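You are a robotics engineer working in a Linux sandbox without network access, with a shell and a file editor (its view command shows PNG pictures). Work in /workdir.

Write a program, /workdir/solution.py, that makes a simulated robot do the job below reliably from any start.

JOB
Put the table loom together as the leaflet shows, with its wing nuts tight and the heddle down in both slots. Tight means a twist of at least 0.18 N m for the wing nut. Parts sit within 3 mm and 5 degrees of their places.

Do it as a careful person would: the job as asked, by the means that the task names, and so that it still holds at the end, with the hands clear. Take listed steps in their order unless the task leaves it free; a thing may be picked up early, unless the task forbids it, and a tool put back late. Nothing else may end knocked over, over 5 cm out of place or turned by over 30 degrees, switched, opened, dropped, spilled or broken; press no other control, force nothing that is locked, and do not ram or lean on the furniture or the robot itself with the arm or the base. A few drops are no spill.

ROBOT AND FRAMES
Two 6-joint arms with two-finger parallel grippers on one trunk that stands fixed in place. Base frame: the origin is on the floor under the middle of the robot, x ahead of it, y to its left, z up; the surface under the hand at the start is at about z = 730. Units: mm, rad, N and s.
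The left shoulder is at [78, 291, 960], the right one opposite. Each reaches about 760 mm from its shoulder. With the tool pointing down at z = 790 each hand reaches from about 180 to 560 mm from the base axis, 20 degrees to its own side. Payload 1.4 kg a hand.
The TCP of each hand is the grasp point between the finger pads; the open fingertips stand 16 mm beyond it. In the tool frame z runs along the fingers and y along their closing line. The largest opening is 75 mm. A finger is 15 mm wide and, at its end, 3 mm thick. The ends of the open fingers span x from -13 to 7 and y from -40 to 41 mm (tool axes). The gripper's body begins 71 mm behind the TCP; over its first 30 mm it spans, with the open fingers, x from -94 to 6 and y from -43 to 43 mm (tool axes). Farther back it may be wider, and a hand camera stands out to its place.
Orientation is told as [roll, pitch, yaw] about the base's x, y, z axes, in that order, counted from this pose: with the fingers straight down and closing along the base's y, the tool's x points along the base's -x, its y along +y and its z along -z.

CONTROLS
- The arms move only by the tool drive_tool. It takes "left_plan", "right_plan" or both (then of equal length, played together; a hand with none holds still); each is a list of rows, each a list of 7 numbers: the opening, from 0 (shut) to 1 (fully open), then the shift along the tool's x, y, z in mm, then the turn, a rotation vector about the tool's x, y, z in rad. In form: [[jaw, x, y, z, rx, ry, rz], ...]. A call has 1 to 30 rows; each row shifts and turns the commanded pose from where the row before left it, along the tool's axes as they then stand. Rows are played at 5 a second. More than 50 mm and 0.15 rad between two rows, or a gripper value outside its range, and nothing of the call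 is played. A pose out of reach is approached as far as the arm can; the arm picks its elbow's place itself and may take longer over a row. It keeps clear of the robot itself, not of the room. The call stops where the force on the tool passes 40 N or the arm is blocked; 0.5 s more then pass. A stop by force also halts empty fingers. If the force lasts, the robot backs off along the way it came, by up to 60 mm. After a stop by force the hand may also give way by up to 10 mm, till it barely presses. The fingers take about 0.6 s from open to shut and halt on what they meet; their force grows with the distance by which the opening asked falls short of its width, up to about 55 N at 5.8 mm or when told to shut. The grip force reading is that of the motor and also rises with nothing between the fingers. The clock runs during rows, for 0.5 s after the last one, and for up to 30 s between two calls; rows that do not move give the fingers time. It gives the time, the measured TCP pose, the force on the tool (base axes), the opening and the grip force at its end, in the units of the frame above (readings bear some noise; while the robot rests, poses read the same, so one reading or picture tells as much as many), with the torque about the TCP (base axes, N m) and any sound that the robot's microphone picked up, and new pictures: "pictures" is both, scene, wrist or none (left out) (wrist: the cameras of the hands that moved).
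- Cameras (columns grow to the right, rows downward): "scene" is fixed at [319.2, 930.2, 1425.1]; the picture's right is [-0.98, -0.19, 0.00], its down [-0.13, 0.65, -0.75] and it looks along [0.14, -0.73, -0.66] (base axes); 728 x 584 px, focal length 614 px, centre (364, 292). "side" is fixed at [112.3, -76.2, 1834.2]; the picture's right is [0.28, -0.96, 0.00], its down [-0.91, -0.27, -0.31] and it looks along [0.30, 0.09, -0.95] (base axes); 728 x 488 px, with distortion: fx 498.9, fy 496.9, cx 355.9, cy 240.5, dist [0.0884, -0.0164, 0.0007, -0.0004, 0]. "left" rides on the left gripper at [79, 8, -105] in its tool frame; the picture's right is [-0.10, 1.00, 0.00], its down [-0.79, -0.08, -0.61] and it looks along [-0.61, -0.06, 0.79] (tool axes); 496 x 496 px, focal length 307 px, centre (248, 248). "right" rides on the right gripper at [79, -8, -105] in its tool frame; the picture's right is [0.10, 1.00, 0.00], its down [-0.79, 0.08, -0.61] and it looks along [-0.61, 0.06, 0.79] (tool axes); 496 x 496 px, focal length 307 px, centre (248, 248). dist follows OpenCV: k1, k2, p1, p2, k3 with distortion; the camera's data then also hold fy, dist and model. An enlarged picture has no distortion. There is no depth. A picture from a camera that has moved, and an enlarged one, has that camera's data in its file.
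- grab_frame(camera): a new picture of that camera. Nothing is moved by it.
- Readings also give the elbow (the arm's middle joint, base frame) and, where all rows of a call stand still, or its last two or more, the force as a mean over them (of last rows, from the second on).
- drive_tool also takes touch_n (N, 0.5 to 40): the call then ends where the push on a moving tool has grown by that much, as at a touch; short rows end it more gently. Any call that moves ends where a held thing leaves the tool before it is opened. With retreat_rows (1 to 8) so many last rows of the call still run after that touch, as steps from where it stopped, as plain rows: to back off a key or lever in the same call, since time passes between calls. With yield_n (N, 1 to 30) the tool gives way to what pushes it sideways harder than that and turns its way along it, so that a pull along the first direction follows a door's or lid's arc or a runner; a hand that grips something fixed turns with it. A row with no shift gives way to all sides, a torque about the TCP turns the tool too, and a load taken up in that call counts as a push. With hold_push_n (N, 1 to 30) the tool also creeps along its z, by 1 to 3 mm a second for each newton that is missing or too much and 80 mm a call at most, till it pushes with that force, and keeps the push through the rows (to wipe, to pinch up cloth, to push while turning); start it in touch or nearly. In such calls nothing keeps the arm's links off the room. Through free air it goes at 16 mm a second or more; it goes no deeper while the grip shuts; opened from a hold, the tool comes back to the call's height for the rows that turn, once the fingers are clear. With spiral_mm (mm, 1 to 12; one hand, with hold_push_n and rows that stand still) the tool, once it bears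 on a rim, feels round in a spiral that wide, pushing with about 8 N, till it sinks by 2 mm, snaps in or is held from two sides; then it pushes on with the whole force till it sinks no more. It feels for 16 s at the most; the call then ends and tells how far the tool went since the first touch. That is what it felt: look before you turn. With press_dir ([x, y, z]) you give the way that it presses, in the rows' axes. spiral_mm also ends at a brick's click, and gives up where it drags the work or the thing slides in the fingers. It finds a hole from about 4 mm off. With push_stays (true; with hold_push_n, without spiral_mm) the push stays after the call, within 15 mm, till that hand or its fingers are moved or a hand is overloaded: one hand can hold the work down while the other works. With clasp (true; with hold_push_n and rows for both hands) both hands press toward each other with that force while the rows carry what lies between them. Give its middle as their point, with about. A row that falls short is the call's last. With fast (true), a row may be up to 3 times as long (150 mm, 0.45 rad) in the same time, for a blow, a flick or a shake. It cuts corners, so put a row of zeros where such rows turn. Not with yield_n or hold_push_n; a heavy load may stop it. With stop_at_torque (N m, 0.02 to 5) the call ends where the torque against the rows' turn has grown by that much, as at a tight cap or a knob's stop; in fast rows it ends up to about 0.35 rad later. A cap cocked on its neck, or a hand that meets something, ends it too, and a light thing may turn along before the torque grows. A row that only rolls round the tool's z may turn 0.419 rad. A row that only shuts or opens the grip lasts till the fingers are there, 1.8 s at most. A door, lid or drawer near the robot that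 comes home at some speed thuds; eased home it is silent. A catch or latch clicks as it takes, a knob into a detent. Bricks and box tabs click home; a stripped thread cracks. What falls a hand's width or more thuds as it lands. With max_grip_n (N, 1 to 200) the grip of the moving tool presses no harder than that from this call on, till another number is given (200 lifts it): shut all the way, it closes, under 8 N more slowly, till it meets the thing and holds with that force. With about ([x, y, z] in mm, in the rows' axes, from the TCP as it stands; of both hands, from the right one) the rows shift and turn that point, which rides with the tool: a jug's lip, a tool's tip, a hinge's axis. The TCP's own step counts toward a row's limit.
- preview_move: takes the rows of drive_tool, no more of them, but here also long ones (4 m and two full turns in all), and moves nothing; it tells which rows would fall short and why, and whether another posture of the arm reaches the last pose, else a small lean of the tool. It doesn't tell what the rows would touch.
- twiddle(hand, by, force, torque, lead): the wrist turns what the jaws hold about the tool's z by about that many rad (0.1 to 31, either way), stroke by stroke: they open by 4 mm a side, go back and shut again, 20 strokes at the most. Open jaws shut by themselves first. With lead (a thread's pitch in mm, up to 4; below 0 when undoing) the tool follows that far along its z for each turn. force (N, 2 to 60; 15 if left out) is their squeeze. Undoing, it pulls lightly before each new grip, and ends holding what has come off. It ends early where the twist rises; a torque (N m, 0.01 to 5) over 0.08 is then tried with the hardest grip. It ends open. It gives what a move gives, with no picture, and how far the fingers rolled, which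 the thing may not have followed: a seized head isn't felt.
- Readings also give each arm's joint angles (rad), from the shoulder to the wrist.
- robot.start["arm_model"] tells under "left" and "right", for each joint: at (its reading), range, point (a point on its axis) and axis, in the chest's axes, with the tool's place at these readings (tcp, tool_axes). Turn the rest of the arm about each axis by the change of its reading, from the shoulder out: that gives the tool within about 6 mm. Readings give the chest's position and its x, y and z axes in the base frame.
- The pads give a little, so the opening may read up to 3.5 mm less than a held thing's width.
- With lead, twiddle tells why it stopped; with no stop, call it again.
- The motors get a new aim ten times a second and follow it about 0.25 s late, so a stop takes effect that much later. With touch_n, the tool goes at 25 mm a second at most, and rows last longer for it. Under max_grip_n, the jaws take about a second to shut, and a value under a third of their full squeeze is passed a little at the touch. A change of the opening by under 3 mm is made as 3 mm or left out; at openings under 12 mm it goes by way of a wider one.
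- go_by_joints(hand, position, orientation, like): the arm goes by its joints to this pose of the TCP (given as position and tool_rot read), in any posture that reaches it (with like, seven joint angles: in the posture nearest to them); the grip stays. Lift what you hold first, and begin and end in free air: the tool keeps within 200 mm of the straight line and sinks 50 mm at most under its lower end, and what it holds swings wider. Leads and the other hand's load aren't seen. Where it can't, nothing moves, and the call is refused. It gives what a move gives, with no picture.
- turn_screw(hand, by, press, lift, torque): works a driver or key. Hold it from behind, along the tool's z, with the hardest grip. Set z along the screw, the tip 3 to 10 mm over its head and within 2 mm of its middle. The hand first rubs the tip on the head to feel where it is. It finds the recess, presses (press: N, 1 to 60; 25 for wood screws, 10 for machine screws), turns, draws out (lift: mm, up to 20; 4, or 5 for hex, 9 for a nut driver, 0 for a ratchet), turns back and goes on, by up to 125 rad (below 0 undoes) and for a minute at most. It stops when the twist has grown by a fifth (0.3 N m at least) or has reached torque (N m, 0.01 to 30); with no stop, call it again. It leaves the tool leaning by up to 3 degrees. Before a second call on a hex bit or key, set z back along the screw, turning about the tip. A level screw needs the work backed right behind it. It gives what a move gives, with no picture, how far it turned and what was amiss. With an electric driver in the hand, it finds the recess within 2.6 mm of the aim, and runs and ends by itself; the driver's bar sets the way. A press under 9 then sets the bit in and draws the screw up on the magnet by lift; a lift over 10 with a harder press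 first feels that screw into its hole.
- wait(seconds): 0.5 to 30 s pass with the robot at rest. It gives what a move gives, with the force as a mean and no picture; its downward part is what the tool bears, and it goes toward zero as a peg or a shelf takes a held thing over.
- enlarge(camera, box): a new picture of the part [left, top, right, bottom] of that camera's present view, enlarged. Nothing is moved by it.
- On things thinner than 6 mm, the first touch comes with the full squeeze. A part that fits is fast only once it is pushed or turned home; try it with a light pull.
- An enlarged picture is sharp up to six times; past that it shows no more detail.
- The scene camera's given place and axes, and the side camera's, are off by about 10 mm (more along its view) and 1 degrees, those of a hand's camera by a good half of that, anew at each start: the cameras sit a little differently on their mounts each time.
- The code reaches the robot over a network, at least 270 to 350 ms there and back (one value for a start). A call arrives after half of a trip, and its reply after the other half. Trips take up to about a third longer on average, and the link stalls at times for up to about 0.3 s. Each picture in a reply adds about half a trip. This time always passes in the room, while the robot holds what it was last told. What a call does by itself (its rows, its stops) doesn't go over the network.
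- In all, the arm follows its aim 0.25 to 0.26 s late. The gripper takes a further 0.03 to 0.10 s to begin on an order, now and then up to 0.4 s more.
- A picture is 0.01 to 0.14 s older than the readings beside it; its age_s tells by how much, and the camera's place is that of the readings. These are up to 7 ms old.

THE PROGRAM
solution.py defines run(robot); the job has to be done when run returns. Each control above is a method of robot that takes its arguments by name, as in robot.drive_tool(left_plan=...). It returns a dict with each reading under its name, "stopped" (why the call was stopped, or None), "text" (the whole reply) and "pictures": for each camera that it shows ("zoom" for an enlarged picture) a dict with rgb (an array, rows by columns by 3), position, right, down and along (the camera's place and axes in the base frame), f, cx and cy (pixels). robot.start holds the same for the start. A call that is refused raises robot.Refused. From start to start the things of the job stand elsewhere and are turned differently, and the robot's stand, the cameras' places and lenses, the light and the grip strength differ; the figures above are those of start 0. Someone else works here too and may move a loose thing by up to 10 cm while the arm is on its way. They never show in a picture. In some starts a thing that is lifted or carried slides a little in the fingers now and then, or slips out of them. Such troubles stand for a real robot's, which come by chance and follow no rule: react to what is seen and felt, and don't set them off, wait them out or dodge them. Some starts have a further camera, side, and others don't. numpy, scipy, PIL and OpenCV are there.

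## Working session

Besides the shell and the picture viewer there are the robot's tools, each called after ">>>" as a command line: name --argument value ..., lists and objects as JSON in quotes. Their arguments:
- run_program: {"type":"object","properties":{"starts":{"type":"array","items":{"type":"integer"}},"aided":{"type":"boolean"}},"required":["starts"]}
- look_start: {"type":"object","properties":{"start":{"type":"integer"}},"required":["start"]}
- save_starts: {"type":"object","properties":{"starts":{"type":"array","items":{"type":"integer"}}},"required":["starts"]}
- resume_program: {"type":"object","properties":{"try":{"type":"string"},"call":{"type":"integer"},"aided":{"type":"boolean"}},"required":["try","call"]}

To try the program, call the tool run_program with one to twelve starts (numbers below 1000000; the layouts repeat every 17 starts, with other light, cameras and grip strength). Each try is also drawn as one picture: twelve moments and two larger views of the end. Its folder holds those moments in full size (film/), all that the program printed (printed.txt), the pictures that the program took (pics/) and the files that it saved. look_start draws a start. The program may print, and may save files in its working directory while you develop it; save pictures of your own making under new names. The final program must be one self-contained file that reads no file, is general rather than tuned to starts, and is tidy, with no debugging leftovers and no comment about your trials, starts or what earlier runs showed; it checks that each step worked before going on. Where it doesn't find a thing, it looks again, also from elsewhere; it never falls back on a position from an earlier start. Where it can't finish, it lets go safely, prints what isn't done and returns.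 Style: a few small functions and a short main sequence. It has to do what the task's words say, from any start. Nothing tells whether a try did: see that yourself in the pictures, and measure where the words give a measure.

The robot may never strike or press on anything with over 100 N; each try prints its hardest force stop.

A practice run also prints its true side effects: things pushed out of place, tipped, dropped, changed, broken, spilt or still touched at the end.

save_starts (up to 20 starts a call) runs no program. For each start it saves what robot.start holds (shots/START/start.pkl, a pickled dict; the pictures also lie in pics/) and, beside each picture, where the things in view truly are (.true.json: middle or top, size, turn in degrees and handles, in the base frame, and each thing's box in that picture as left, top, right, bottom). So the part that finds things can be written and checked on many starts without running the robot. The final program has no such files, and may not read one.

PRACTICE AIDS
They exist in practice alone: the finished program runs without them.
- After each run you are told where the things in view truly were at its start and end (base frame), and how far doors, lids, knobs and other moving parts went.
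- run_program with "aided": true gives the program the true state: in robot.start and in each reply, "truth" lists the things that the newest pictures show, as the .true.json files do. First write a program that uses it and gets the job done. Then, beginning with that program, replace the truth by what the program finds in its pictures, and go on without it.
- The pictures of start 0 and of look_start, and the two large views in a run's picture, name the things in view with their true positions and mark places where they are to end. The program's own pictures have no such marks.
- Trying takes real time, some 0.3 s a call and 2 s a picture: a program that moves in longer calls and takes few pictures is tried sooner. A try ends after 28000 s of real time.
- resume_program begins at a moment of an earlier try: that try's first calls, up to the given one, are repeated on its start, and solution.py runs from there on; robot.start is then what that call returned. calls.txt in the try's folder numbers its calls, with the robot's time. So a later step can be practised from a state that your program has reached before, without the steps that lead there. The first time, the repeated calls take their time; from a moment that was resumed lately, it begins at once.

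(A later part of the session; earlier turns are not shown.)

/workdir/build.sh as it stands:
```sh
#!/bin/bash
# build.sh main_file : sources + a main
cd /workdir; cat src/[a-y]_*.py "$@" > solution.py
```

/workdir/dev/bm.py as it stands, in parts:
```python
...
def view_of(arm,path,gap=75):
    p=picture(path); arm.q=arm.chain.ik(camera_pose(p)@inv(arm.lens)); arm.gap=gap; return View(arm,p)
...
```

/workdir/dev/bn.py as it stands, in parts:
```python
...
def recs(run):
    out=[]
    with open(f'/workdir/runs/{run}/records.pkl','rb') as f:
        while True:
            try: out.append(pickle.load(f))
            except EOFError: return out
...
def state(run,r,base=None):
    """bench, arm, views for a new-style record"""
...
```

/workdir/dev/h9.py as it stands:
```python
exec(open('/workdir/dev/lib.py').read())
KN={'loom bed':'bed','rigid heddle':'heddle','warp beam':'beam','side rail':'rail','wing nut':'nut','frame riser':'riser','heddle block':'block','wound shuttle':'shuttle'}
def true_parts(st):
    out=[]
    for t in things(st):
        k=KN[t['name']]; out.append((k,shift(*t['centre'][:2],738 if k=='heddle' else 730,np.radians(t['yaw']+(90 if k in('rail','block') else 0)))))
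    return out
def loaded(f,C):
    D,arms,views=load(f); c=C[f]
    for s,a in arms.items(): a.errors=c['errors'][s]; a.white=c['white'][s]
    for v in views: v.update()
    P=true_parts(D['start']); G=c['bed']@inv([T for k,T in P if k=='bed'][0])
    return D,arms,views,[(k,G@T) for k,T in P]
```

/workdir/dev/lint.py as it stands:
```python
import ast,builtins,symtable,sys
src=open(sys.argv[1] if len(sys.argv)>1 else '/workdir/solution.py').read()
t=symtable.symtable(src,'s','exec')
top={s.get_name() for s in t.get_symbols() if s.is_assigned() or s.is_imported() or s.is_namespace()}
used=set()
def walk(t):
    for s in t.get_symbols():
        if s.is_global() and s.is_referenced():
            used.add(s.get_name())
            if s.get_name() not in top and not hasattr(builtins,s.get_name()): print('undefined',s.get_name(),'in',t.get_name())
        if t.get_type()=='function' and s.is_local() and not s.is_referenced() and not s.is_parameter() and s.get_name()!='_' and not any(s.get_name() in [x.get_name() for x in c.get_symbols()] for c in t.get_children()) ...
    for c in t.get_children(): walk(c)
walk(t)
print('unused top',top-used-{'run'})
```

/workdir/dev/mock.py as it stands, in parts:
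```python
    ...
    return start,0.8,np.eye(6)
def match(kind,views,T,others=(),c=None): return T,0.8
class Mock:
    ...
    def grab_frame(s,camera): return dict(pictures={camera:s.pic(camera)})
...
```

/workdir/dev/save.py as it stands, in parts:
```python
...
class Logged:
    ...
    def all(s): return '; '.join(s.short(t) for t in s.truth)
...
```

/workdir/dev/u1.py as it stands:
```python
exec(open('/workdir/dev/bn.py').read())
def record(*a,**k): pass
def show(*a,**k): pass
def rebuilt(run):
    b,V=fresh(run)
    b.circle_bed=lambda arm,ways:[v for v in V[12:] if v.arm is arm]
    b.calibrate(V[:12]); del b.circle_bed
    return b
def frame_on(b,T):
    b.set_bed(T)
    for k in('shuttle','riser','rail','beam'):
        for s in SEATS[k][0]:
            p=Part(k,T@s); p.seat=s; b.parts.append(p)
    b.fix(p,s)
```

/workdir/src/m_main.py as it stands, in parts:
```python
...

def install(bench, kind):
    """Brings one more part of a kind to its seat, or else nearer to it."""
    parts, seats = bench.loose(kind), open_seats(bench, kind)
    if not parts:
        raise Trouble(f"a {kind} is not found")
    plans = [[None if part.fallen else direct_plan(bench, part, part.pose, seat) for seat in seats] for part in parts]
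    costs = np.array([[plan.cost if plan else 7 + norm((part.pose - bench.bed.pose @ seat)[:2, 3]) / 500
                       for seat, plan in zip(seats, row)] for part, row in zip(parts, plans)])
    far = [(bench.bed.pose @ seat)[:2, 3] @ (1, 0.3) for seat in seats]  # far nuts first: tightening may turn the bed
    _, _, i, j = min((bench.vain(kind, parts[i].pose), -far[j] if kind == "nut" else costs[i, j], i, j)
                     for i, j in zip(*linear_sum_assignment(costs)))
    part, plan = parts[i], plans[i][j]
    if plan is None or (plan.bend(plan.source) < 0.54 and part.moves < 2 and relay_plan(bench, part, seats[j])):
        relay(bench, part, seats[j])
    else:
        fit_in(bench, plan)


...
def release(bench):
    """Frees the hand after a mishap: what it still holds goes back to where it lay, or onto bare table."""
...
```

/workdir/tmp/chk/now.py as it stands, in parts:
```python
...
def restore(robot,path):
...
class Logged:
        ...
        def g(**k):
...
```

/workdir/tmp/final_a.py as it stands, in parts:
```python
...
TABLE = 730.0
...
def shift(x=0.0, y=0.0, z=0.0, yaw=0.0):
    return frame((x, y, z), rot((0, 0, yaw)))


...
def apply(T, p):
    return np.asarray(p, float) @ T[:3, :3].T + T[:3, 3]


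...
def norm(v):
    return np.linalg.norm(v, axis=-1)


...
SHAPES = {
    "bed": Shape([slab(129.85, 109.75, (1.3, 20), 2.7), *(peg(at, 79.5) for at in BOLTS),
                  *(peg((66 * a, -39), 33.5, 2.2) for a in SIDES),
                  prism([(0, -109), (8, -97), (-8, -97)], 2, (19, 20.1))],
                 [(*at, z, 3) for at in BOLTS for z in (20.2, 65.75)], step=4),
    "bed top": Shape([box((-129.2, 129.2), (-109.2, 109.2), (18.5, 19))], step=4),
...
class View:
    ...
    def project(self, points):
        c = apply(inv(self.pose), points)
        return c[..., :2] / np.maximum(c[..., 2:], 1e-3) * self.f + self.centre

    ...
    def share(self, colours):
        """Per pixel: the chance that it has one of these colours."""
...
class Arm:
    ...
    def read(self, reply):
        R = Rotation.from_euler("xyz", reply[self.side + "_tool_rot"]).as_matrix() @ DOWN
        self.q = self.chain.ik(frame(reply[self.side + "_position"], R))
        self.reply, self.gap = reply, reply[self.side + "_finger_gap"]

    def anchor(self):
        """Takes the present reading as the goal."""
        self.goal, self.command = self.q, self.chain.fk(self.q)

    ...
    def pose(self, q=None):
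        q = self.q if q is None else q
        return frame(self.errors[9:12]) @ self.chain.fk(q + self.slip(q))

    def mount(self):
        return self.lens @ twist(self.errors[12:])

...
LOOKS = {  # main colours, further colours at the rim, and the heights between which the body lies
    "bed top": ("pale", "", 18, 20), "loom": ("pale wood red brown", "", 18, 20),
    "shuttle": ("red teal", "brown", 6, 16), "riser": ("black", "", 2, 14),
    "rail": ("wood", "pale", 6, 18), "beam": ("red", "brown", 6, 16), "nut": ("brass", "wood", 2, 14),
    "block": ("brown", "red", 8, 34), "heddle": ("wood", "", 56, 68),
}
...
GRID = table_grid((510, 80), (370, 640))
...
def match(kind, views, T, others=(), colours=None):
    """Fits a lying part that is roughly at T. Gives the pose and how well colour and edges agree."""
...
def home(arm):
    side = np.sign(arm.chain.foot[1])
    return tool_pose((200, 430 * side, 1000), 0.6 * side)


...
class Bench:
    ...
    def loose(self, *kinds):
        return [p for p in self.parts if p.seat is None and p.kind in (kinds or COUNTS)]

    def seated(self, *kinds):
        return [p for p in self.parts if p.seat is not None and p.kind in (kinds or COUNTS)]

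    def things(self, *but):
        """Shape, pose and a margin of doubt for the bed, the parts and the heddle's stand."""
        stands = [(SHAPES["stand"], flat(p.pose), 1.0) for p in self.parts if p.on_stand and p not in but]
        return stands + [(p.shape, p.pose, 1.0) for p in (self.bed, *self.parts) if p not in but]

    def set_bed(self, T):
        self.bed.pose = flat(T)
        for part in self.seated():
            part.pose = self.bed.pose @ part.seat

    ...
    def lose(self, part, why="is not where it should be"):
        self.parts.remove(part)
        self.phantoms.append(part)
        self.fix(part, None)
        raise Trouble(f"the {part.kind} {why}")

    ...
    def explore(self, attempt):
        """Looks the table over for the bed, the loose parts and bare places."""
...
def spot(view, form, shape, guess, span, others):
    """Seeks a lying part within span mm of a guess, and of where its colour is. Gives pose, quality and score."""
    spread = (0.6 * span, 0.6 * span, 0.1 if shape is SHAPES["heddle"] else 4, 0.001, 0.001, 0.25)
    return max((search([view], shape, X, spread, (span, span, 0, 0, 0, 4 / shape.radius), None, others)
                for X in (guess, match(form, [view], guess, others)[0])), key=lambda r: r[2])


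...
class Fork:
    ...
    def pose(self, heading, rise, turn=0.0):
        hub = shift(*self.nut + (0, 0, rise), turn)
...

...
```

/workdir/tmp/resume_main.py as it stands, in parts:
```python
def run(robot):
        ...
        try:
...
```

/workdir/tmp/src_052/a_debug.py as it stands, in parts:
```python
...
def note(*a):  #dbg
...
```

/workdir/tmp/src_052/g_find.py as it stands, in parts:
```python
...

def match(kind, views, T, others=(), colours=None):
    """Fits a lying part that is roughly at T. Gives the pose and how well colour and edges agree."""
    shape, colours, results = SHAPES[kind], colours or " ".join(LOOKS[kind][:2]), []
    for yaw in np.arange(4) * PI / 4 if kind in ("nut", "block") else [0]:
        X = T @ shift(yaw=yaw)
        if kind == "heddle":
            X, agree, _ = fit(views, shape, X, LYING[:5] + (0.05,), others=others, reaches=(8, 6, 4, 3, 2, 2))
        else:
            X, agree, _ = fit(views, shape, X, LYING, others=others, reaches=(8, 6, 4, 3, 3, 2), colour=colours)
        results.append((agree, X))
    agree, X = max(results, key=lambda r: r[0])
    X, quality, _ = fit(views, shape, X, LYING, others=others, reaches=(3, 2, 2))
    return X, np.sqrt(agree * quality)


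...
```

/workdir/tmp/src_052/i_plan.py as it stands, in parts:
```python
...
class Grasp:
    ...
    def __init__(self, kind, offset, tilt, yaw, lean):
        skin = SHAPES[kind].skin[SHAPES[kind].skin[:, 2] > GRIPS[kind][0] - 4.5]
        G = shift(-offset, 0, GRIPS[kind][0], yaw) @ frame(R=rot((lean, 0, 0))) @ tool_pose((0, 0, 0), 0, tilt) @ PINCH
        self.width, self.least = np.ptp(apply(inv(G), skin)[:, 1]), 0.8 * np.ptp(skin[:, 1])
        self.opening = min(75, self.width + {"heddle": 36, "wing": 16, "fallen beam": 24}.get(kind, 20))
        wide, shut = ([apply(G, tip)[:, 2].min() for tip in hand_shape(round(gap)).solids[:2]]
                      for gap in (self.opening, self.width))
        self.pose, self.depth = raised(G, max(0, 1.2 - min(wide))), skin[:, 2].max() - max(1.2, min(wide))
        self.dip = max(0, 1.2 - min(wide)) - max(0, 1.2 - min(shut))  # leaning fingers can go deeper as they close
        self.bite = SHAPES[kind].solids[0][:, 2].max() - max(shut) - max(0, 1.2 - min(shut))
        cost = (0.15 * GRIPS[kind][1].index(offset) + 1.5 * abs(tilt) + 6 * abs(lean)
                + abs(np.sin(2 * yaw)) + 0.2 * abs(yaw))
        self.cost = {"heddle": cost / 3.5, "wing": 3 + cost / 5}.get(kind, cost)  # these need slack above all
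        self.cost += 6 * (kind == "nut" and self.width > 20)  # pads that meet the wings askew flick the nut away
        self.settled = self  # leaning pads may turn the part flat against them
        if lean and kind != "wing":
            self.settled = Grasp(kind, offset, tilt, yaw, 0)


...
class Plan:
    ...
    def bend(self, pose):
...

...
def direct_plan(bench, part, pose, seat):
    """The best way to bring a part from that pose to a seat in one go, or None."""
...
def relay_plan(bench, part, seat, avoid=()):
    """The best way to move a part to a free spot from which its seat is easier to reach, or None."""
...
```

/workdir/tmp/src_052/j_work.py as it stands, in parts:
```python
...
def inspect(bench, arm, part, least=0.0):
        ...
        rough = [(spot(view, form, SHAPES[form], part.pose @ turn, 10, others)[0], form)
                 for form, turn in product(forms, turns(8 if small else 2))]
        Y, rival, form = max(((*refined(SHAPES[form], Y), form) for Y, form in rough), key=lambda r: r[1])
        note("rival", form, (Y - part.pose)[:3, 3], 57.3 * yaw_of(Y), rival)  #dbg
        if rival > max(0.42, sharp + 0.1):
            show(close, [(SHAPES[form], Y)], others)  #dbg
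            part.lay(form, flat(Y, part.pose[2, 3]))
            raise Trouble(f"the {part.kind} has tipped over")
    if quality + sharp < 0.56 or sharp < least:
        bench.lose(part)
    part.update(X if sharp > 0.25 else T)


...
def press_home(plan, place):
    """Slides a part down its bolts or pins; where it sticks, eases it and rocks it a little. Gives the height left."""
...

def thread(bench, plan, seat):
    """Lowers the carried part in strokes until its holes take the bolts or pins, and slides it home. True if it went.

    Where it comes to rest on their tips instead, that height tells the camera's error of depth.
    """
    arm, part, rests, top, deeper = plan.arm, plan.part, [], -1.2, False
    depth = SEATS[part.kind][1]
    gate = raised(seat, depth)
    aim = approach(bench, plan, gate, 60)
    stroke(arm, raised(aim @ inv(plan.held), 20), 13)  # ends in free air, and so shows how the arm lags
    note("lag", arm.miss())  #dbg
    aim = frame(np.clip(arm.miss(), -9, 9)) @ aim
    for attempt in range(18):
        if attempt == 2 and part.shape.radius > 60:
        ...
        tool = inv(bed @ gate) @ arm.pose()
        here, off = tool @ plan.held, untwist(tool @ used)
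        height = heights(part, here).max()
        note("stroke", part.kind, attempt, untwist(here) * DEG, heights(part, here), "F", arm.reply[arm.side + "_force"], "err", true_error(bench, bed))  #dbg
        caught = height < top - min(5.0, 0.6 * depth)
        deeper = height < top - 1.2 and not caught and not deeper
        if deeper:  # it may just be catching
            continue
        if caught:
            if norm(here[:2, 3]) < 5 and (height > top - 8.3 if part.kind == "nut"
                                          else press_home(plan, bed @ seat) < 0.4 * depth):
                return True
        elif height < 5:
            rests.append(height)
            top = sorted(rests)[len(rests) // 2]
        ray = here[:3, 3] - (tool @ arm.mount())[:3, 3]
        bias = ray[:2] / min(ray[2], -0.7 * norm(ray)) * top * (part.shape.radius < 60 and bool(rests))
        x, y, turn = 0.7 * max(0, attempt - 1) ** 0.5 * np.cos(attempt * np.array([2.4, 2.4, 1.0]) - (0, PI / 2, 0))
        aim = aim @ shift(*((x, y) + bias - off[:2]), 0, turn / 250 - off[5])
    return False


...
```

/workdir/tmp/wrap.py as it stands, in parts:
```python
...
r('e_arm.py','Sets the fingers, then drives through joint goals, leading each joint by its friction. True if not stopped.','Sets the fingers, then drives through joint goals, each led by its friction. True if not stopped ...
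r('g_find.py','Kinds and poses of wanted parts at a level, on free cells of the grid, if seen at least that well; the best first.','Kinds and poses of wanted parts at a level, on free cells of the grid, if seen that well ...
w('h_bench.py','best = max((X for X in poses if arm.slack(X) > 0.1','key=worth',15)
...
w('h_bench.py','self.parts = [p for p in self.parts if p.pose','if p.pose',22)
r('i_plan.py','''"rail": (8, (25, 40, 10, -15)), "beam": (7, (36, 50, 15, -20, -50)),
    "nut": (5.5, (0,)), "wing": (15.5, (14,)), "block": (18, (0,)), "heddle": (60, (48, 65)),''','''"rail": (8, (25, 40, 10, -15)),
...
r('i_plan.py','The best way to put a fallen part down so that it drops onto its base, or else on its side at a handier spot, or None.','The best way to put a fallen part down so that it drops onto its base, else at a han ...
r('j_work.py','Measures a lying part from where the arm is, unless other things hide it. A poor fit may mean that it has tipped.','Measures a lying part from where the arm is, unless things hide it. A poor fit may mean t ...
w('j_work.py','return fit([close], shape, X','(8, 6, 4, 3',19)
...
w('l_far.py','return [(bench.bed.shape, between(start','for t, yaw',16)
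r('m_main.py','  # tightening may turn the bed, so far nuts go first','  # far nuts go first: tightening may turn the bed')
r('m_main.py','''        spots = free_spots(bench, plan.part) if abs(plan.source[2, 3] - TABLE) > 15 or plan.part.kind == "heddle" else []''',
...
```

View /workdir/tmp/a.png

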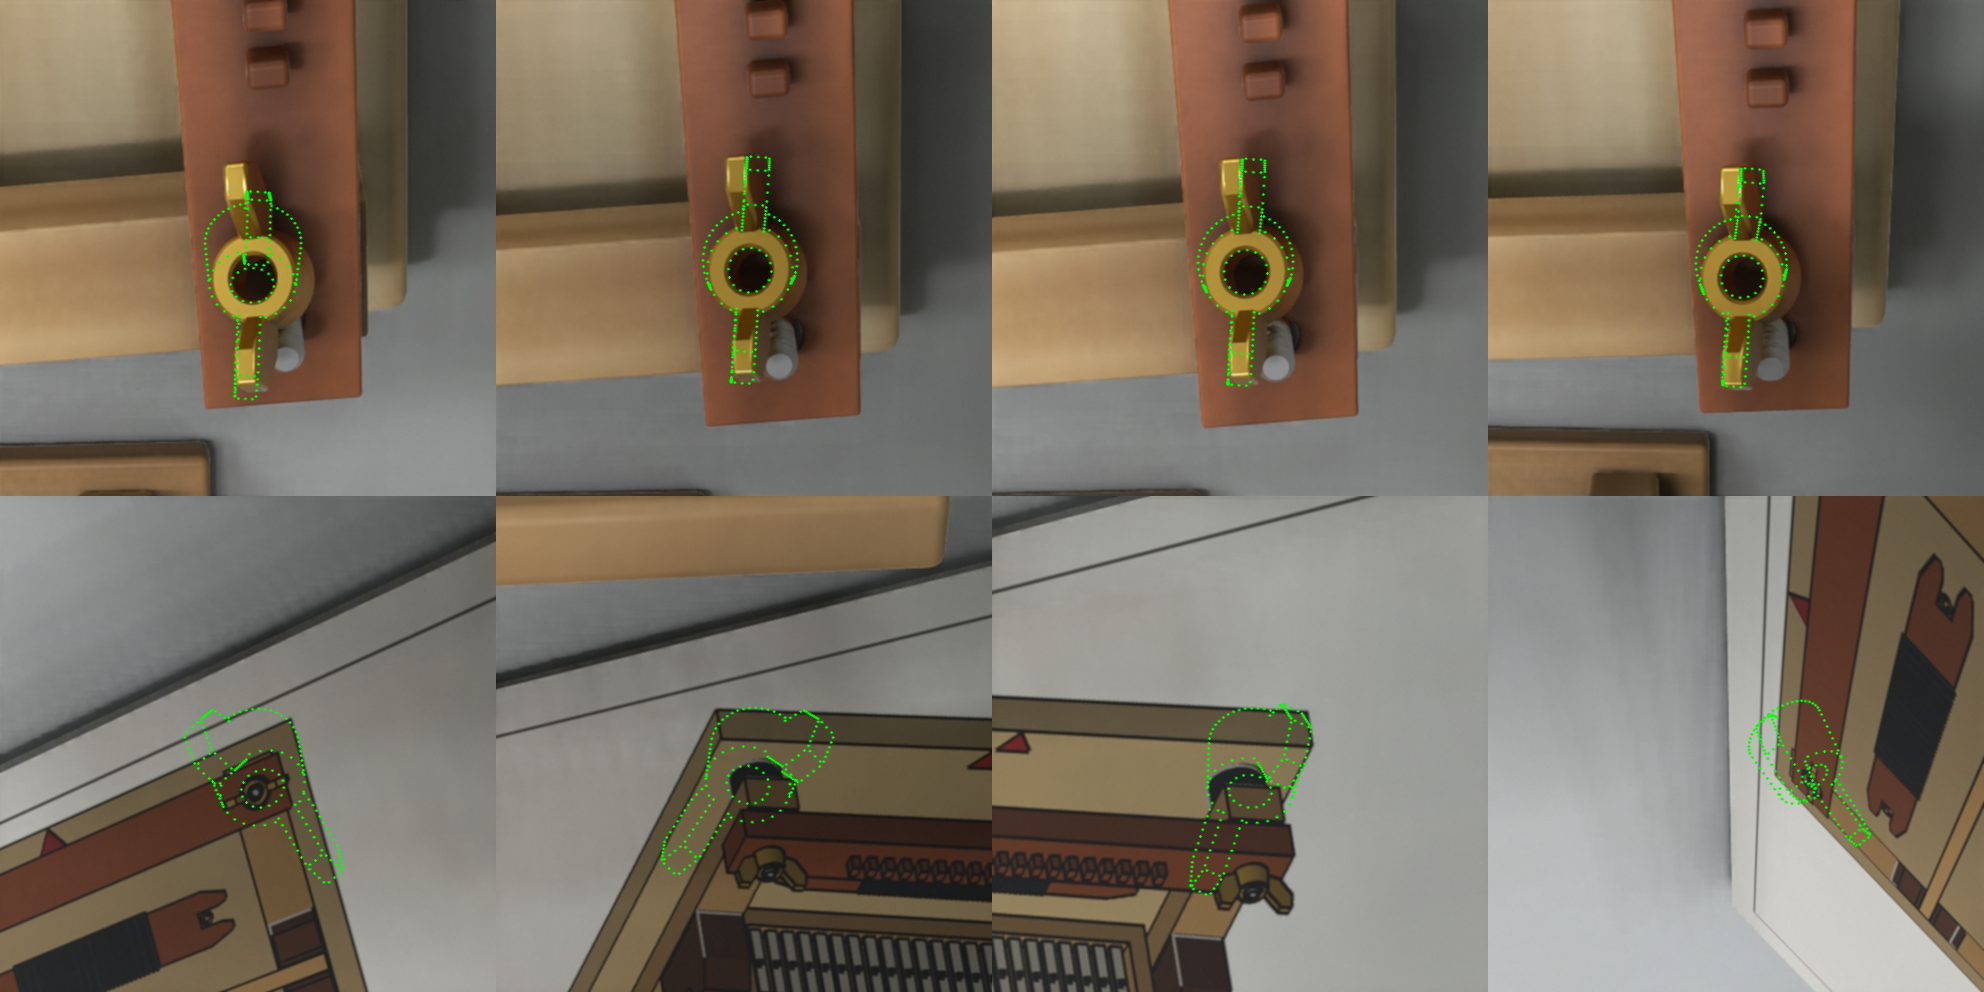

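```bash
cd /workdir && cat dev/mk.sh && cat > tmp/x.py <<'EOF'
exec(open('/workdir/dev/u1.py').read())
def coloured(view,form,T):
    mask=np.zeros(view.rgb.shape[:2],np.uint8)
    for solid in SHAPES[form].solids: cv2.fillConvexPoly(mask,cv2.convexHull(np.int32(view.project(apply(T,solid)))),1)
    return (view.share(LOOKS[form][0])*mask).sum()/max(1,mask.sum())
run='052_start1838'; b=restore(None,'tmp/b1838.pkl'); arm=b.arms[0]; P=f'/workdir/runs/{run}/pics/'
b.set_bed(shift(355,181,730,np.radians(-8))); S=SHAPES['nut']
for n in (499,973,1027,1246,490,493,496,1071,976,1018,1021,1024,1116,1119):
    v,c=view_of(arm,P+f'{n}_left.png'),view_of(arm,P+f'{n+1}_zoom.png'); others=b.things()
    if n in(499,973,1027,1246): G=shift(455,250,798,np.radians(-10))
    else:
        d=c.pose[:3,:3]@np.r_[(np.array([247.5,247.5])-c.centre)/c.f,1]; G=shift(*(c.pose[:3,3]+d*(730-c.pose[2,3])/d[2]))
    T,q,_=spot(v,'nut',S,G,8,others); print(n,round(q,2),coloured(c,'nut',T).round(2),end='; ')
print()
good=[]
for run in sorted(glob.glob('runs/050_*')+glob.glob('runs/048_*')+glob.glob('runs/051_*')):
    run=run[5:]
    if run.startswith('051'): continue
    R=[r for r in recs(run) if r['tag']=='inspect' and r['kind']=='nut']; g=[]
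    for i,r in enumerate(R):
        tp=[t for t in r['truth'] if t['name'].endswith('nut') and norm(np.array(t['centre'])[:2]-r['result'][:2,3])<25]
        if r['sharp']>0.4 and i%4: continue
        b,arm,vs=state(run,r); c=coloured(vs[1],r['form'],r['result'])
        if r['sharp']>0.4: g.append(c)
        else: print('   ',run,r['form'],r['result'][:3,3].round(),round(r['quality'],2),round(r['sharp'],2),'colour',c.round(2),[(t['centre'],t['tilt']) for t in tp])
    print(run,np.round(g,2))
EOF
time python tmp/x.py
```

```text
#!/bin/bash
# mk.sh RUN CALL : build a solution that resumes from a saved bench
cd /workdir
cat > tmp/resume_main.py <<EOF
def run(robot):
    robot = Logged(robot, $2)
    bench = restore(robot, '/workdir/runs/$1/bench$2.pkl')
    for arm in bench.arms: arm.read(robot.start); arm.anchor()
    for attempt in range(${3:-2}):
        try:
            if attempt: bench.explore(attempt)
            assemble(bench)
            break
        except Trouble as trouble:
            note("TROUBLE", trouble, "call", robot.n, robot.all())
            release(bench)
    for arm in bench.arms:
        with suppress(Trouble):
            bench.park(arm)
    report(bench)
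    robot.grab_frame(camera="scene"); note("END", robot.all())
EOF
./build.sh dev/save.py tmp/resume_main.py
499 0.42 0.6; 973 0.43 0.6; 1027 0.44 0.6; 1246 0.5 0.62; 490 0.3 0.01; 493 0.18 0.0; 496 0.32 0.02; 1071 0.3 0.02; 976 0.19 0.01; 1018 0.3 0.01; 1021 0.22 0.01; 1024 0.29 0.02; 1116 0.28 0.01; 1119 0.35 0.02; 
    048_start1802 nut [ 275. -445.  730.] 0.26 0.16 colour 0.0 []
    048_start1802 nut [ 275. -490.  727.] 0.26 0.1 colour 0.0 []
    048_start1802 nut [ 271. -555.  726.] 0.28 0.12 colour 0.0 []
    048_start1802 nut [ 274. -441.  726.] 0.25 0.11 colour 0.0 []
    048_start1802 nut [ 685. -206.  724.] 0.29 0.33 colour 0.76 []
    048_start1802 nut [ 677. -204.  726.] 0.32 0.17 colour 0.24 []
    048_start1802 nut [ 680. -206.  720.] 0.24 0.17 colour 0.53 []
    048_start1802 nut [ 272. -515.  726.] 0.27 0.1 colour 0.0 []
048_start1802 [0.88 0.9  0.89 0.93 0.79 0.91 0.85]
048_start1803 [0.78 0.85 0.87]
    048_start1804 nut [225. -76. 728.] 0.56 0.37 colour 0.77 []
    048_start1804 nut [ 204. -161.  727.] 0.59 0.39 colour 0.65 [([204.0, -159.0, 739.0], 0)]
048_start1804 [0.7  0.77 0.76 0.63 0.63]
048_start1808 [0.83 0.91 0.9  0.91 0.89]
048_start1809 [0.83 0.88 0.9  0.88]
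    048_start1810 nut [ 497. -111.  732.] 0.27 0.09 colour 0.0 []
048_start1810 [0.81 0.88 0.9  0.89 0.91 0.89]
048_start1811 [0.84 0.91 0.88 0.89]
048_start1813 [0.81 0.88 0.9 ]
048_start1814 [0.9  0.78 0.89 0.88]
    048_start1815 nut [382. 497. 726.] 0.58 0.4 colour 0.89 [([373.0, 494.0, 739.0], 0)]
    048_start1815 nut [381. 499. 727.] 0.57 0.4 colour 0.89 [([373.0, 494.0, 739.0], 0)]
    048_start1815 nut [381. 499. 726.] 0.58 0.39 colour 0.9 [([373.0, 494.0, 739.0], 0)]
048_start1815 [0.87 0.84 0.88 0.9  0.89]
    048_start1816 nut [ 756. -144.  725.] 0.59 0.08 colour 0.69 [([742.0, -147.0, 739.0], 0)]
    048_start1816 nut [ 755. -143.  723.] 0.6 0.04 colour 0.55 [([742.0, -147.0, 739.0], 0)]
    048_start1816 nut [ 755. -145.  720.] 0.57 0.06 colour 0.21 [([743.0, -147.0, 739.0], 0)]
048_start1816 [0.81 0.88 0.88 0.94 0.94 0.89]
048_start1817 [0.8  0.85 0.89 0.88]
    050_start1819 nut [276. 622. 719.] 0.25 0.08 colour 0.02 []
    050_start1819 nut [276. 483. 728.] 0.28 0.12 colour 0.04 []
    050_start1819 nut [277. 536. 719.] 0.29 0.11 colour 0.02 []
    050_start1819 nut [273. 627. 730.] 0.24 0.09 colour 0.01 []
    050_start1819 nut [ 273. -481.  729.] 0.24 0.05 colour 0.02 []
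    050_start1819 nut [577. 305. 729.] 0.38 0.27 colour 0.42 []
050_start1819 [0.93 0.74 0.8  0.94 0.86 0.87 0.92 0.87 0.87 0.9  0.88]
    050_start1821 nut [641.  69. 721.] 0.32 0.19 colour 0.02 []
    050_start1821 nut [644.   8. 730.] 0.26 0.12 colour 0.01 []
    050_start1821 nut [ 202. -161.  720.] 0.64 0.33 colour 0.62 [([204.0, -159.0, 739.0], 0)]
    050_start1821 nut [ 201. -161.  726.] 0.71 0.38 colour 0.66 [([204.0, -159.0, 739.0], 0)]
050_start1821 [0.79 0.88 0.77 0.78]
050_start1822 [0.78 0.77 0.88 0.89]
050_start1823 [0.78 0.84 0.87 0.84 0.87]
050_start1824 [0.85 0.89 0.89 0.87 0.8  0.86]
050_start1825 [0.79 0.88 0.89 0.85 0.87 0.89]
050_start1828 [0.89 0.88 0.86 0.88]
    050_start1829 nut [674. 207. 723.] 0.37 0.14 colour 0.39 [([665.0, 208.0, 736.0], 120)]
    050_start1829 nut [748.  53. 738.] 0.37 0.19 colour 0.02 []
    050_start1829 nut [753.  58. 741.] 0.36 0.21 colour 0.01 []
    050_start1829 nut [ 229. -502.  718.] 0.27 0.08 colour 0.02 []
    050_start1829 nut [673. 207. 722.] 0.36 0.17 colour 0.38 [([665.0, 208.0, 736.0], 120)]
    050_start1829 nut [ 228. -529.  717.] 0.28 0.09 colour 0.02 []
    050_start1829 nut [229. 479. 730.] 0.3 0.08 colour 0.01 []
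    050_start1829 nut [477. 258. 799.] 0.36 0.19 colour 0.01 []
    050_start1829 nut [335. 256. 808.] 0.35 0.25 colour 0.03 []
    050_start1829 nut [ 435. -110.  741.] 0.02 0.01 colour 0.0 []
    050_start1829 nut [330. 256. 805.] 0.3 0.11 colour 0.04 []
    050_start1829 nut [674. 208. 731.] 0.28 0.14 colour 0.47 [([665.0, 208.0, 736.0], 120)]
    050_start1829 nut [560. 229. 728.] 0.37 0.19 colour 0.52 []
    050_start1829 nut [752.  51. 731.] 0.4 0.18 colour 0.01 []
    050_start1829 nut [733.  34. 728.] 0.28 0.19 colour 0.0 []
    050_start1829 nut [ 228. -536.  718.] 0.29 0.08 colour 0.02 []
    050_start1829 nut [677. 202. 727.] 0.24 0.13 colour 0.64 [([665.0, 208.0, 736.0], 120)]
    050_start1829 nut [763.  48. 730.] 0.38 0.19 colour 0.02 []
    050_start1829 nut [754.  52. 730.] 0.38 0.17 colour 0.01 []
    050_start1829 nut [742. -11. 741.] 0.28 0.16 colour 0.01 []
    050_start1829 nut [557. 226. 720.] 0.37 0.17 colour 0.38 []
    050_start1829 nut [ 234. -188.  719.] 0.19 0.07 colour 0.06 []
050_start1829 [0.83 0.9  0.92 0.92 0.87]
050_start1830 [0.81 0.89 0.9  0.9 ]
050_start1832 [0.74 0.88 0.88 0.86 0.85]
050_start1833 [0.94 0.86 0.9  0.86 0.89 0.87]
    050_start1835 nut [ 364. -312.  723.] 0.57 0.39 colour 0.92 [([360.0, -316.0, 739.0], 0)]
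    050_start1835 nut [ 364. -313.  723.] 0.56 0.39 colour 0.93 [([360.0, -316.0, 739.0], 0)]
    050_start1835 nut [ 364. -313.  723.] 0.53 0.38 colour 0.92 [([360.0, -316.0, 739.0], 0)]
050_start1835 [0.7  0.7  0.88 0.88 0.76]
real	0m47.234s
user	0m58.029s
sys	0m0.933s
```

```bash
cd /workdir && cat > tmp/x.py <<'EOF'
import glob,re,sys,numpy as np,collections
st=collections.defaultdict(list)
for f in sorted(sum([glob.glob(f'runs/{r}_start*/notes.txt') for r in "046 048 050".split()],[])):
    cur=None; out=[]
    for l in open(f):
        w=l.split()
        if not w: continue
        if w[0]=='PLAN':
            m=re.match(r'PLAN (\w+) (\w+) \[(.*?)\] \[(.*?)\] ([\d.]+) ([\d.-]+)',l)
            cur=dict(kind=m[1],cost=float(m[5]),S=[],end='') ; out.append(cur)
        elif w[0]=='stroke' and cur and w[1]!='heddle': cur['S'].append(np.array(re.match(r'stroke \w+ (\d+) \[(.*?)\]',l)[2].split(),float))
        elif w[0]=='TROUBLE' and cur and not cur['end']: cur['end']=l[:50]
    for c in out:
        if c['kind'] in('nut','riser','block') and c['S'] and not c['end']:
            S=np.array(c['S']); r=S[:-1,2]
            st[c['kind'],c['cost']].append((*S[-1,:3],np.median(r) if len(r) else np.nan,len(S)))
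np.set_printoptions(precision=2,suppress=True)
for k in sorted(st):
    A=np.array(st[k]); ok=~np.isnan(A[:,3])
    if len(A)>2: print(k,len(A),'caught at',A[:,:3].mean(0),'sd',A[:,:3].std(0),'rest',np.nanmean(A[:,3]).round(2),np.nanstd(A[:,3]).round(2),'corr x~rest',np.corrcoef(A[ok,0],A[ok,3])[0,1].round(2) if ok.sum()>3 else '','slope',np.polyfit(A[ok,3],A[ok,0],1) if ok.sum()>3 else '','strokes',A[:,4].mean().round(1),A[:,4].max())
EOF
python tmp/x.py 2>/dev/null
```

```text
('block', 0.0) 32 caught at [  0.53   0.14 -11.94] sd [0.73 0.4  1.42] rest -0.8 0.76 corr x~rest -0.62 slope [-0.67 -0.03] strokes 1.3 2.0
('block', 0.22) 6 caught at [  0.76   0.16 -12.82] sd [0.4  0.17 0.52] rest -1.14 0.31 corr x~rest  slope  strokes 1.5 3.0
('block', 0.45) 5 caught at [  1.2    0.52 -12.12] sd [0.43 0.3  1.28] rest -0.87 0.36 corr x~rest  slope  strokes 1.6 3.0
('block', 0.68) 8 caught at [  1.19  -0.04 -12.24] sd [0.66 0.32 0.8 ] rest -0.89 0.66 corr x~rest -0.85 slope [-0.39  1.02] strokes 1.9 3.0
('block', 0.9) 6 caught at [  0.81  -0.14 -11.07] sd [1.09 0.38 2.43] rest -0.15 0.3 corr x~rest  slope  strokes 1.8 5.0
('block', 1.21) 5 caught at [ -0.27   0.83 -13.19] sd [0.67 0.84 2.01] rest 0.19 0.0 corr x~rest  slope  strokes 1.2 2.0
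('nut', 0.0) 60 caught at [ 1.04  0.11 -6.8 ] sd [0.53 0.4  0.87] rest -1.55 0.83 corr x~rest -0.14 slope [-0.09  1.04] strokes 2.1 7.0
('nut', 0.22) 5 caught at [ 0.84  0.01 -6.38] sd [0.43 0.3  0.65] rest -1.62 0.48 corr x~rest -0.77 slope [-0.74 -0.31] strokes 2.6 5.0
('nut', 0.3) 6 caught at [ 0.67  0.19 -8.01] sd [0.25 0.45 0.34] rest -2.66 0.37 corr x~rest -0.59 slope [-0.4 -0.4] strokes 2.3 4.0
('nut', 0.45) 16 caught at [ 1.21  0.02 -5.83] sd [0.86 0.35 0.73] rest -0.79 0.7 corr x~rest -0.62 slope [-0.76  0.64] strokes 2.0 3.0
('nut', 0.6) 4 caught at [ 0.19 -0.1  -6.79] sd [0.47 0.55 0.79] rest -1.54 1.13 corr x~rest -0.64 slope [-0.26 -0.22] strokes 2.8 3.0
('nut', 0.68) 20 caught at [ 1.59  0.28 -5.48] sd [1.14 0.36 0.89] rest -0.4 0.66 corr x~rest -0.17 slope [-0.28  1.71] strokes 2.3 7.0
('nut', 0.9) 21 caught at [ 2.43  0.38 -5.63] sd [0.93 0.42 0.51] rest -0.41 0.33 corr x~rest 0.6 slope [1.38 3.48] strokes 4.0 17.0
('riser', 0.0) 68 caught at [  0.05   0.05 -12.6 ] sd [0.61 0.46 1.38] rest -0.5 1.47 corr x~rest -0.4 slope [-0.21  0.05] strokes 1.6 6.0
('riser', 0.22) 3 caught at [  0.4    0.06 -12.84] sd [0.22 0.18 0.28] rest -0.92 0.49 corr x~rest  slope  strokes 2.0 2.0
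('riser', 0.3) 6 caught at [ -0.    -0.17 -10.37] sd [0.77 0.63 4.  ] rest 0.32 0.34 corr x~rest -0.27 slope [-0.53 -0.14] strokes 4.0 15.0
('riser', 0.45) 7 caught at [ -0.06   0.17 -11.08] sd [0.54 0.5  2.74] rest 0.26 0.32 corr x~rest -0.4 slope [-0.4  -0.14] strokes 2.1 5.0
('riser', 0.68) 25 caught at [  0.29   0.22 -10.9 ] sd [0.97 0.37 2.49] rest -0.05 0.64 corr x~rest -0.59 slope [-0.68  0.01] strokes 1.7 3.0
('riser', 0.9) 25 caught at [-0.04  0.26 -9.58] sd [1.39 0.56 3.08] rest -0.19 1.76 corr x~rest -0.23 slope [-0.18 -0.4 ] strokes 2.5 10.0
```

```bash
cd /workdir && cat > tmp/e.py <<'EOF'
def r(f, old, new):
    p='src/'+f; s=open(p).read(); assert s.count(old)==1,(f,old,s.count(old)); open(p,'w').write(s.replace(old,new))
r('j_work.py','''def thread(bench, plan, seat):
    """Lowers the carried part in strokes until its holes take the bolts or pins, and slides it home. True if it went.

    Where it comes to rest on their tips instead, that height tells the camera's error of depth.
    """
''','''def depth_bias(kind, ray, rest):
    """How far aside a small part seems along the camera's ray, if on the bolt's tip it seems at the height rest."""
    slope = ray[:2] / min(ray[2], -0.7 * norm(ray)) * (SHAPES[kind].radius < 60)
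    if kind == "nut":  # it always looks a little too far off
        return slope * min(0, rest + 1) - ray[:2] / ray[2]
    return slope * rest


def thread(bench, plan, seat):
    """Lowers the carried part in strokes until its holes take the bolts or pins, and slides it home. True if so."""
''')
r('j_work.py','''        if caught:
            if norm(here[:2, 3]) < 5 and (height > top - 8.3 if part.kind == "nut"
                                          else press_home(plan, bed @ seat) < 0.4 * depth):
                return True
        elif height < 5:
            rests.append(height)
            top = sorted(rests)[len(rests) // 2]
        ray = here[:3, 3] - (tool @ arm.mount())[:3, 3]
        bias = ray[:2] / min(ray[2], -0.7 * norm(ray)) * top * (part.shape.radius < 60 and bool(rests))
''','''        if not caught and height < 5:
            rests.append(height)
            top = sorted(rests)[len(rests) // 2]
        bias = depth_bias(part.kind, (here - tool @ arm.mount())[:3, 3], top if rests else 0)
        if caught and norm(here[:2, 3] - bias) < 5:
            if height > top - 8.3 if part.kind == "nut" else press_home(plan, bed @ seat) < 0.4 * depth:
                return True
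''')
r('j_work.py','''    if quality + sharp < 0.56 or sharp < least:
        bench.lose(part)
''','''    brass = part.kind == "nut" and coverage(close, part.form, X) > 0.5  # one that leans on something fits no form
    if (quality + sharp < 0.56 or sharp < least) and not brass:
        bench.lose(part)
''')
r('g_find.py','''def match(kind, views, T''','''def coverage(view, kind, T):
    """How much of the silhouette of a part at T has the part's colour."""
    mask = np.zeros(view.rgb.shape[:2], np.uint8)
    for solid in SHAPES[kind].solids:
        cv2.fillConvexPoly(mask, cv2.convexHull(np.int32(view.project(apply(T, solid)).clip(-1e3, 2e3))), 1)
    return (view.share(LOOKS[kind][0]) * mask).sum() / max(1, mask.sum())


def match(kind, views, T''')
r('i_plan.py','''        self.settled = self  # leaning''','''        self.tilt, self.settled = tilt, self  # leaning''')
r('m_main.py','''def install(bench, kind):''','''def wants_detour(bench, plan, seat):
    """Whether a part had better be set down at a handier spot than go straight to its seat."""
    part, nut = plan.part, plan.part.kind == "nut"
    if (part.moves < 2 and plan.bend(plan.source) < 0.54) or (nut and part.pose[2, 3] > TABLE + 15):
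        return relay_plan(bench, part, seat) is not None
    if nut and part.moves < 2 and plan.grasp.tilt > 0.5:  # so slanted, the camera judges the bolt's distance poorly
        step = relay_plan(bench, part, seat)
        onward = step and direct_plan(bench, part, step.target, seat)
        return bool(onward) and onward.grasp.tilt < 0.5
    return False


def install(bench, kind):''')
r('m_main.py','''    if plan is None or (plan.bend(plan.source) < 0.54 and part.moves < 2 and relay_plan(bench, part, seats[j])):''','''    if plan is None or wants_detour(bench, plan, seats[j]):''')
EOF
python tmp/e.py && sed -n '/^def depth_bias/,/^def hang/p' src/j_work.py && sed -i 's/^def match(kind,views/def coverage(*a): return 0.8\ndef match(kind,views/' dev/mock.py && ./build.sh dev/save.py; python dev/lint.py | grep -v "unused local"; cat tmp/firsts48.txt; ls runs/050_start1821/*.pkl | head -3
```

```text
def depth_bias(kind, ray, rest):
    """How far aside a small part seems along the camera's ray, if on the bolt's tip it seems at the height rest."""
    slope = ray[:2] / min(ray[2], -0.7 * norm(ray)) * (SHAPES[kind].radius < 60)
    if kind == "nut":  # it always looks a little too far off
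        return slope * min(0, rest + 1) - ray[:2] / ray[2]
    return slope * rest


def thread(bench, plan, seat):
    """Lowers the carried part in strokes until its holes take the bolts or pins, and slides it home. True if so."""
    arm, part, rests, top, deeper = plan.arm, plan.part, [], -1.2, False
    depth = SEATS[part.kind][1]
    gate = raised(seat, depth)
    aim = approach(bench, plan, gate, 60)
    stroke(arm, raised(aim @ inv(plan.held), 20), 13)  # ends in free air, and so shows how the arm lags
    note("lag", arm.miss())  #dbg
    aim = frame(np.clip(arm.miss(), -9, 9)) @ aim
    for attempt in range(18):
        if attempt == 2 and part.shape.radius > 60:
            bench.watch(bench.bed.pose @ gate)
            measure(bench, plan)
        used = plan.held
        stroke(arm, aim @ inv(used), 13 + 0.4 * attempt + 5 * deeper)
        if part.kind == "nut" and arm.gap < 1.5:  # a thread that has caught draws the nut out of the fingers
            return True
        bed = measure(bench, plan)
        tool = inv(bed @ gate) @ arm.pose()
        here, off = tool @ plan.held, untwist(tool @ used)
        height = heights(part, here).max()
        note("stroke", part.kind, attempt, untwist(here) * DEG, heights(part, here), "F", arm.reply[arm.side + "_force"], "err", true_error(bench, bed))  #dbg
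        caught = height < top - min(5.0, 0.6 * depth)
        deeper = height < top - 1.2 and not caught and not deeper
        if deeper:  # it may just be catching
            continue
        if not caught and height < 5:
            rests.append(height)
            top = sorted(rests)[len(rests) // 2]
        bias = depth_bias(part.kind, (here - tool @ arm.mount())[:3, 3], top if rests else 0)
        if caught and norm(here[:2, 3] - bias) < 5:
            if height > top - 8.3 if part.kind == "nut" else press_home(plan, bed @ seat) < 0.4 * depth:
                return True
        x, y, turn = 0.7 * max(0, attempt - 1) ** 0.5 * np.cos(attempt * np.array([2.4, 2.4, 1.0]) - (0, PI / 2, 0))
        aim = aim @ shift(*((x, y) + bias - off[:2]), 0, turn / 250 - off[5])
    return False


def hang(bench, plan, seat):
unused top {'GRASP', 'restore'}
/workdir/runs/048_start1802/bench50.pkl
/workdir/runs/048_start1803/bench52.pkl
/workdir/runs/048_start1804/bench51.pkl
/workdir/runs/048_start1808/bench53.pkl
/workdir/runs/048_start1809/bench52.pkl
/workdir/runs/048_start1810/bench52.pkl
/workdir/runs/048_start1811/bench51.pkl
/workdir/runs/048_start1813/bench52.pkl
/workdir/runs/048_start1814/bench52.pkl
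/workdir/runs/048_start1815/bench53.pkl
/workdir/runs/048_start1816/bench51.pkl
/workdir/runs/048_start1817/bench52.pkl
runs/050_start1821/bench126.pkl
runs/050_start1821/bench149.pkl
runs/050_start1821/bench179.pkl
```

```bash
cd /workdir && ls -d runs/050_start* | while read d; do python - "$d" <<'EOF'
import glob,sys,os
print('/workdir/'+min(glob.glob(sys.argv[1]+'/bench*.pkl'),key=lambda f:int(os.path.basename(f)[5:-4])))
EOF
done > tmp/firsts50.txt; (V=PLAN python dev/mock.py $(head -6 tmp/firsts50.txt) > tmp/m1.txt 2>&1 &  V=PLAN python dev/mock.py $(tail -6 tmp/firsts50.txt) > tmp/m2.txt 2>&1; wait); cat tmp/m1.txt tmp/m2.txt | grep -v "^PLAN [rsbh]" | awk '/^PLAN/{ $0=substr($0,6); sub(/bend.*/,""); gsub(/ +/," "); printf "%s\n", substr($0,1,62); next}{print}' | sed 's/\(\.[0-9][0-9]\)[0-9]*/\1/g' | paste -sd'|' | sed 's/calls/\ncalls/g'
```

```text
nut right [ 760. -108.] [340. 40. 730.] 4.20 4.87|nut left [633. 39.] [360. 520. 730.] 1.91 1.74|nut left [340. 40.] [530. 294. 804.] 0.0 0.06 |nut right [ 700. -207.] [320. 40. 730.] 2.10 2.05|nut left [361. 520.] [509. 85. 804.] 0.0 0.24 |nut left [320. 41.] [361. 311. 804.] 0.0 0.00 |nut right [ 390. -175.] [340. 102. 804.] 0.0 0.08|The loom is put together.|/workdir/runs/050_start1819/bench95.pkl 
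calls 642 rows 5264 28 s|nut right [218. -16.] [260. 20. 730.] 0.30 0.26|nut right [ 265. -284.] [360. 20. 730.] 0.0 -0.29 |nut left [360. 20.] [454. 248. 804.] 0.0 0.00|nut right [ 204. -162.] [439. 78. 804.] 0.60 1.8|nut right [260. 20.] [360. 20. 730.] 0.22 -0.03|nut left [360. 20.] [244. 266. 804.] 0.0 0.03 |nut right [225. -76.] [230. 96. 804.] 0.30 0.83|The loom is put together.|/workdir/runs/050_start1821/bench74.pkl 
calls 720 rows 5968 70 s|nut left [ 325. -102.] [495. 190. 804.] 0.22 0.|nut right [ 397. -140.] [464. -18. 804.] 0.0 0.22|nut right [ 561. -319.] [320. -60. 730.] 0.44 0|nut left [320. -60.] [327. 215. 804.] 0.0 0.00|nut right [ 359. -256.] [296. 8. 804.] 0.0 0.00|The loom is put together.|/workdir/runs/050_start1822/bench63.pkl 
calls 610 rows 4903 26 s|nut left [ 291. -114.] [522. 264. 804.] 0.0 0.40|nut right [ 483. -192.] [280. 0. 730.] 0.0 0.32|nut right [ 415. -145.] [340. -20. 730.] 0.0 0.32|nut left [279. 0.] [522. 54. 804.] 0.44 0.62|nut left [340. -20.] [352. 264. 804.] 0.0 0.00 |nut right [391. -99.] [352. 54. 804.] 0.0 0.04 |The loom is put together.|/workdir/runs/050_start1823/bench65.pkl 
calls 614 rows 4895 44 s|nut right [ 687. -341.] [320. -20. 730.] 1.91 2.|nut left [321. -20.] [553. 108. 804.] 0.30 0.80|nut right [ 697. -231.] [ 360. -520. 730.] 1.12 1.39|nut right [ 360. -520.] [ 557. -102. 804.] 0.30|nut right [ 443. -382.] [383. 104. 804.] 0.0 0.32|nut right [ 413. -284.] [ 387. -106. 804.] 0.0 0.00|The loom is put together.|/workdir/runs/050_start1824/bench57.pkl 
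calls 635 rows 5200 34 s|nut left [ 318. -126.] [554. 129. 804.] 0.67 0.67|nut right [ 612. -286.] [555. -81. 804.] 0.67 0.67|nut right [ 655. -128.] [320. 80. 730.] 1.12 0.95|nut left [320. 80.] [384. 129. 804.] 0.0 0.00|nut right [ 527. -431.] [385. -81. 804.] 0.22 0|The loom is put together.|/workdir/runs/050_start1825/bench58.pkl 
calls 623 rows 4962 38 s|nut right [ 476. -102.] [320. 0. 730.] 0.0 0.55 |nut right [ 476. -347.] [320. -60. 730.] 0.0 0.55|nut left [ 311. -135.] [554. 43. 804.] 0.67 0.85|nut left [320. -0.] [490. 243. 804.] 0.22 0.22|nut right [ 502. -194.] [392. -9. 804.] 0.0 0.00|nut left [320. -60.] [328. 191. 804.] 0.0 0.00|The loom is put together.|/workdir/runs/050_start1828/bench52.pkl 
calls 675 rows 5390 66 s|nut left [677. 208.] [360. 520. 730.] 3.00 4.07|nut left [ 435. -104.] [514. 230. 804.] 0.67 0.68|nut right [266. 165.] [280. -40. 730.] 0.67 1.72|nut left [280. -40.] [513. 20. 804.] 0.67 0.68 |nut left [361. 521.] [344. 231. 804.] 0.0 0.00|nut right [ 393. -191.] [343. 21. 804.] 0.0 0.00|The loom is put together.|/workdir/runs/050_start1829/bench59.pkl 
calls 649 rows 5239 44 s|nut right [ 397. -229.] [ 320. -200. 730.] 0.0 0.37|nut left [ 320. -200.] [550. 81. 804.] 0.67 0.67|nut right [ 516. -401.] [ 535. -129. 804.] 0.44|nut right [ 303. -310.] [380. 92. 804.] 0.0 0.35|nut right [ 388. -280.] [ 366. -117. 804.] 0.0 0.00|The loom is put together.|/workdir/runs/050_start1830/bench67.pkl 
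calls 610 rows 4854 37 s|nut left [375. -28.] [380. 520. 730.] 0.0 -0.26 |nut left [380. 520.] [554. 198. 804.] 0.44 0.49|nut right [ 442. -161.] [542. -11. 804.] 0.67 0.71|nut right [ 422. -297.] [380. -80. 730.] 0.0 0.15|nut left [380. -80.] [385. 209. 804.] 0.44 0.45|nut right [443. -92.] [372. -1. 804.] 0.0 0.00 |The loom is put together.|/workdir/runs/050_start1832/bench62.pkl 
calls 765 rows 5861 54 s|nut right [ 710. -155.] [380. 200. 730.] 3.98 4.|nut left [313. 46.] [549. 131. 804.] 0.44 0.57|nut right [ 577. -310.] [547. -79. 804.] 0.44 0|nut left [380. 200.] [379. 132. 804.] 0.0 0.00|nut right [ 356. -247.] [377. -78. 804.] 0.0 0.00|The loom is put together.|/workdir/runs/050_start1833/bench51.pkl 
calls 592 rows 4738 24 s|nut right [ 430. -215.] [300. -80. 730.] 0.0 -0.29|nut left [300. -80.] [447. 152. 804.] 0.0 0.00|nut right [ 361. -316.] [451. -18. 804.] 0.0 0.10|nut right [ 282. -299.] [238. 148. 804.] 0.0 0.17|nut right [ 384. -365.] [241. -22. 804.] 0.0 0.00|The loom is put together.|/workdir/runs/050_start1835/bench66.pkl 
calls 632 rows 5235 32 s
```

```bash
cd /workdir && cat > tmp/resume_main.py <<'EOF'
def run(robot):
    robot = Logged(robot, 399)
    bench = restore(robot, '/workdir/tmp/b1838.pkl')
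    bench.bare = np.zeros(GRID.shape[:2], np.float32)
    for arm in bench.arms: arm.read(robot.start); arm.anchor()
    for kind in ("block", "heddle"): pass
    for attempt in range(1, 4):
        try:
            bench.explore(attempt)
            high = [p for p in bench.loose("nut") if p.pose[2, 3] > TABLE + 15]
            note("HIGH", [p.pose[:3, 3] for p in high])
            bench.parts = [p for p in bench.parts if p.kind != "nut" or p in high]
            while not bench.seated("nut"):
                with suppress(Misplan):
                    install(bench, "nut")
            break
        except Trouble as trouble:
            note("TROUBLE", trouble, "call", robot.n, robot.all())
            release(bench)
    robot.grab_frame(camera="scene"); note("END", robot.all())
EOF
./build.sh dev/save.py tmp/resume_main.py; python dev/lint.py | grep -v "unused local"
```

```text
unused top {'GRASP'}
```

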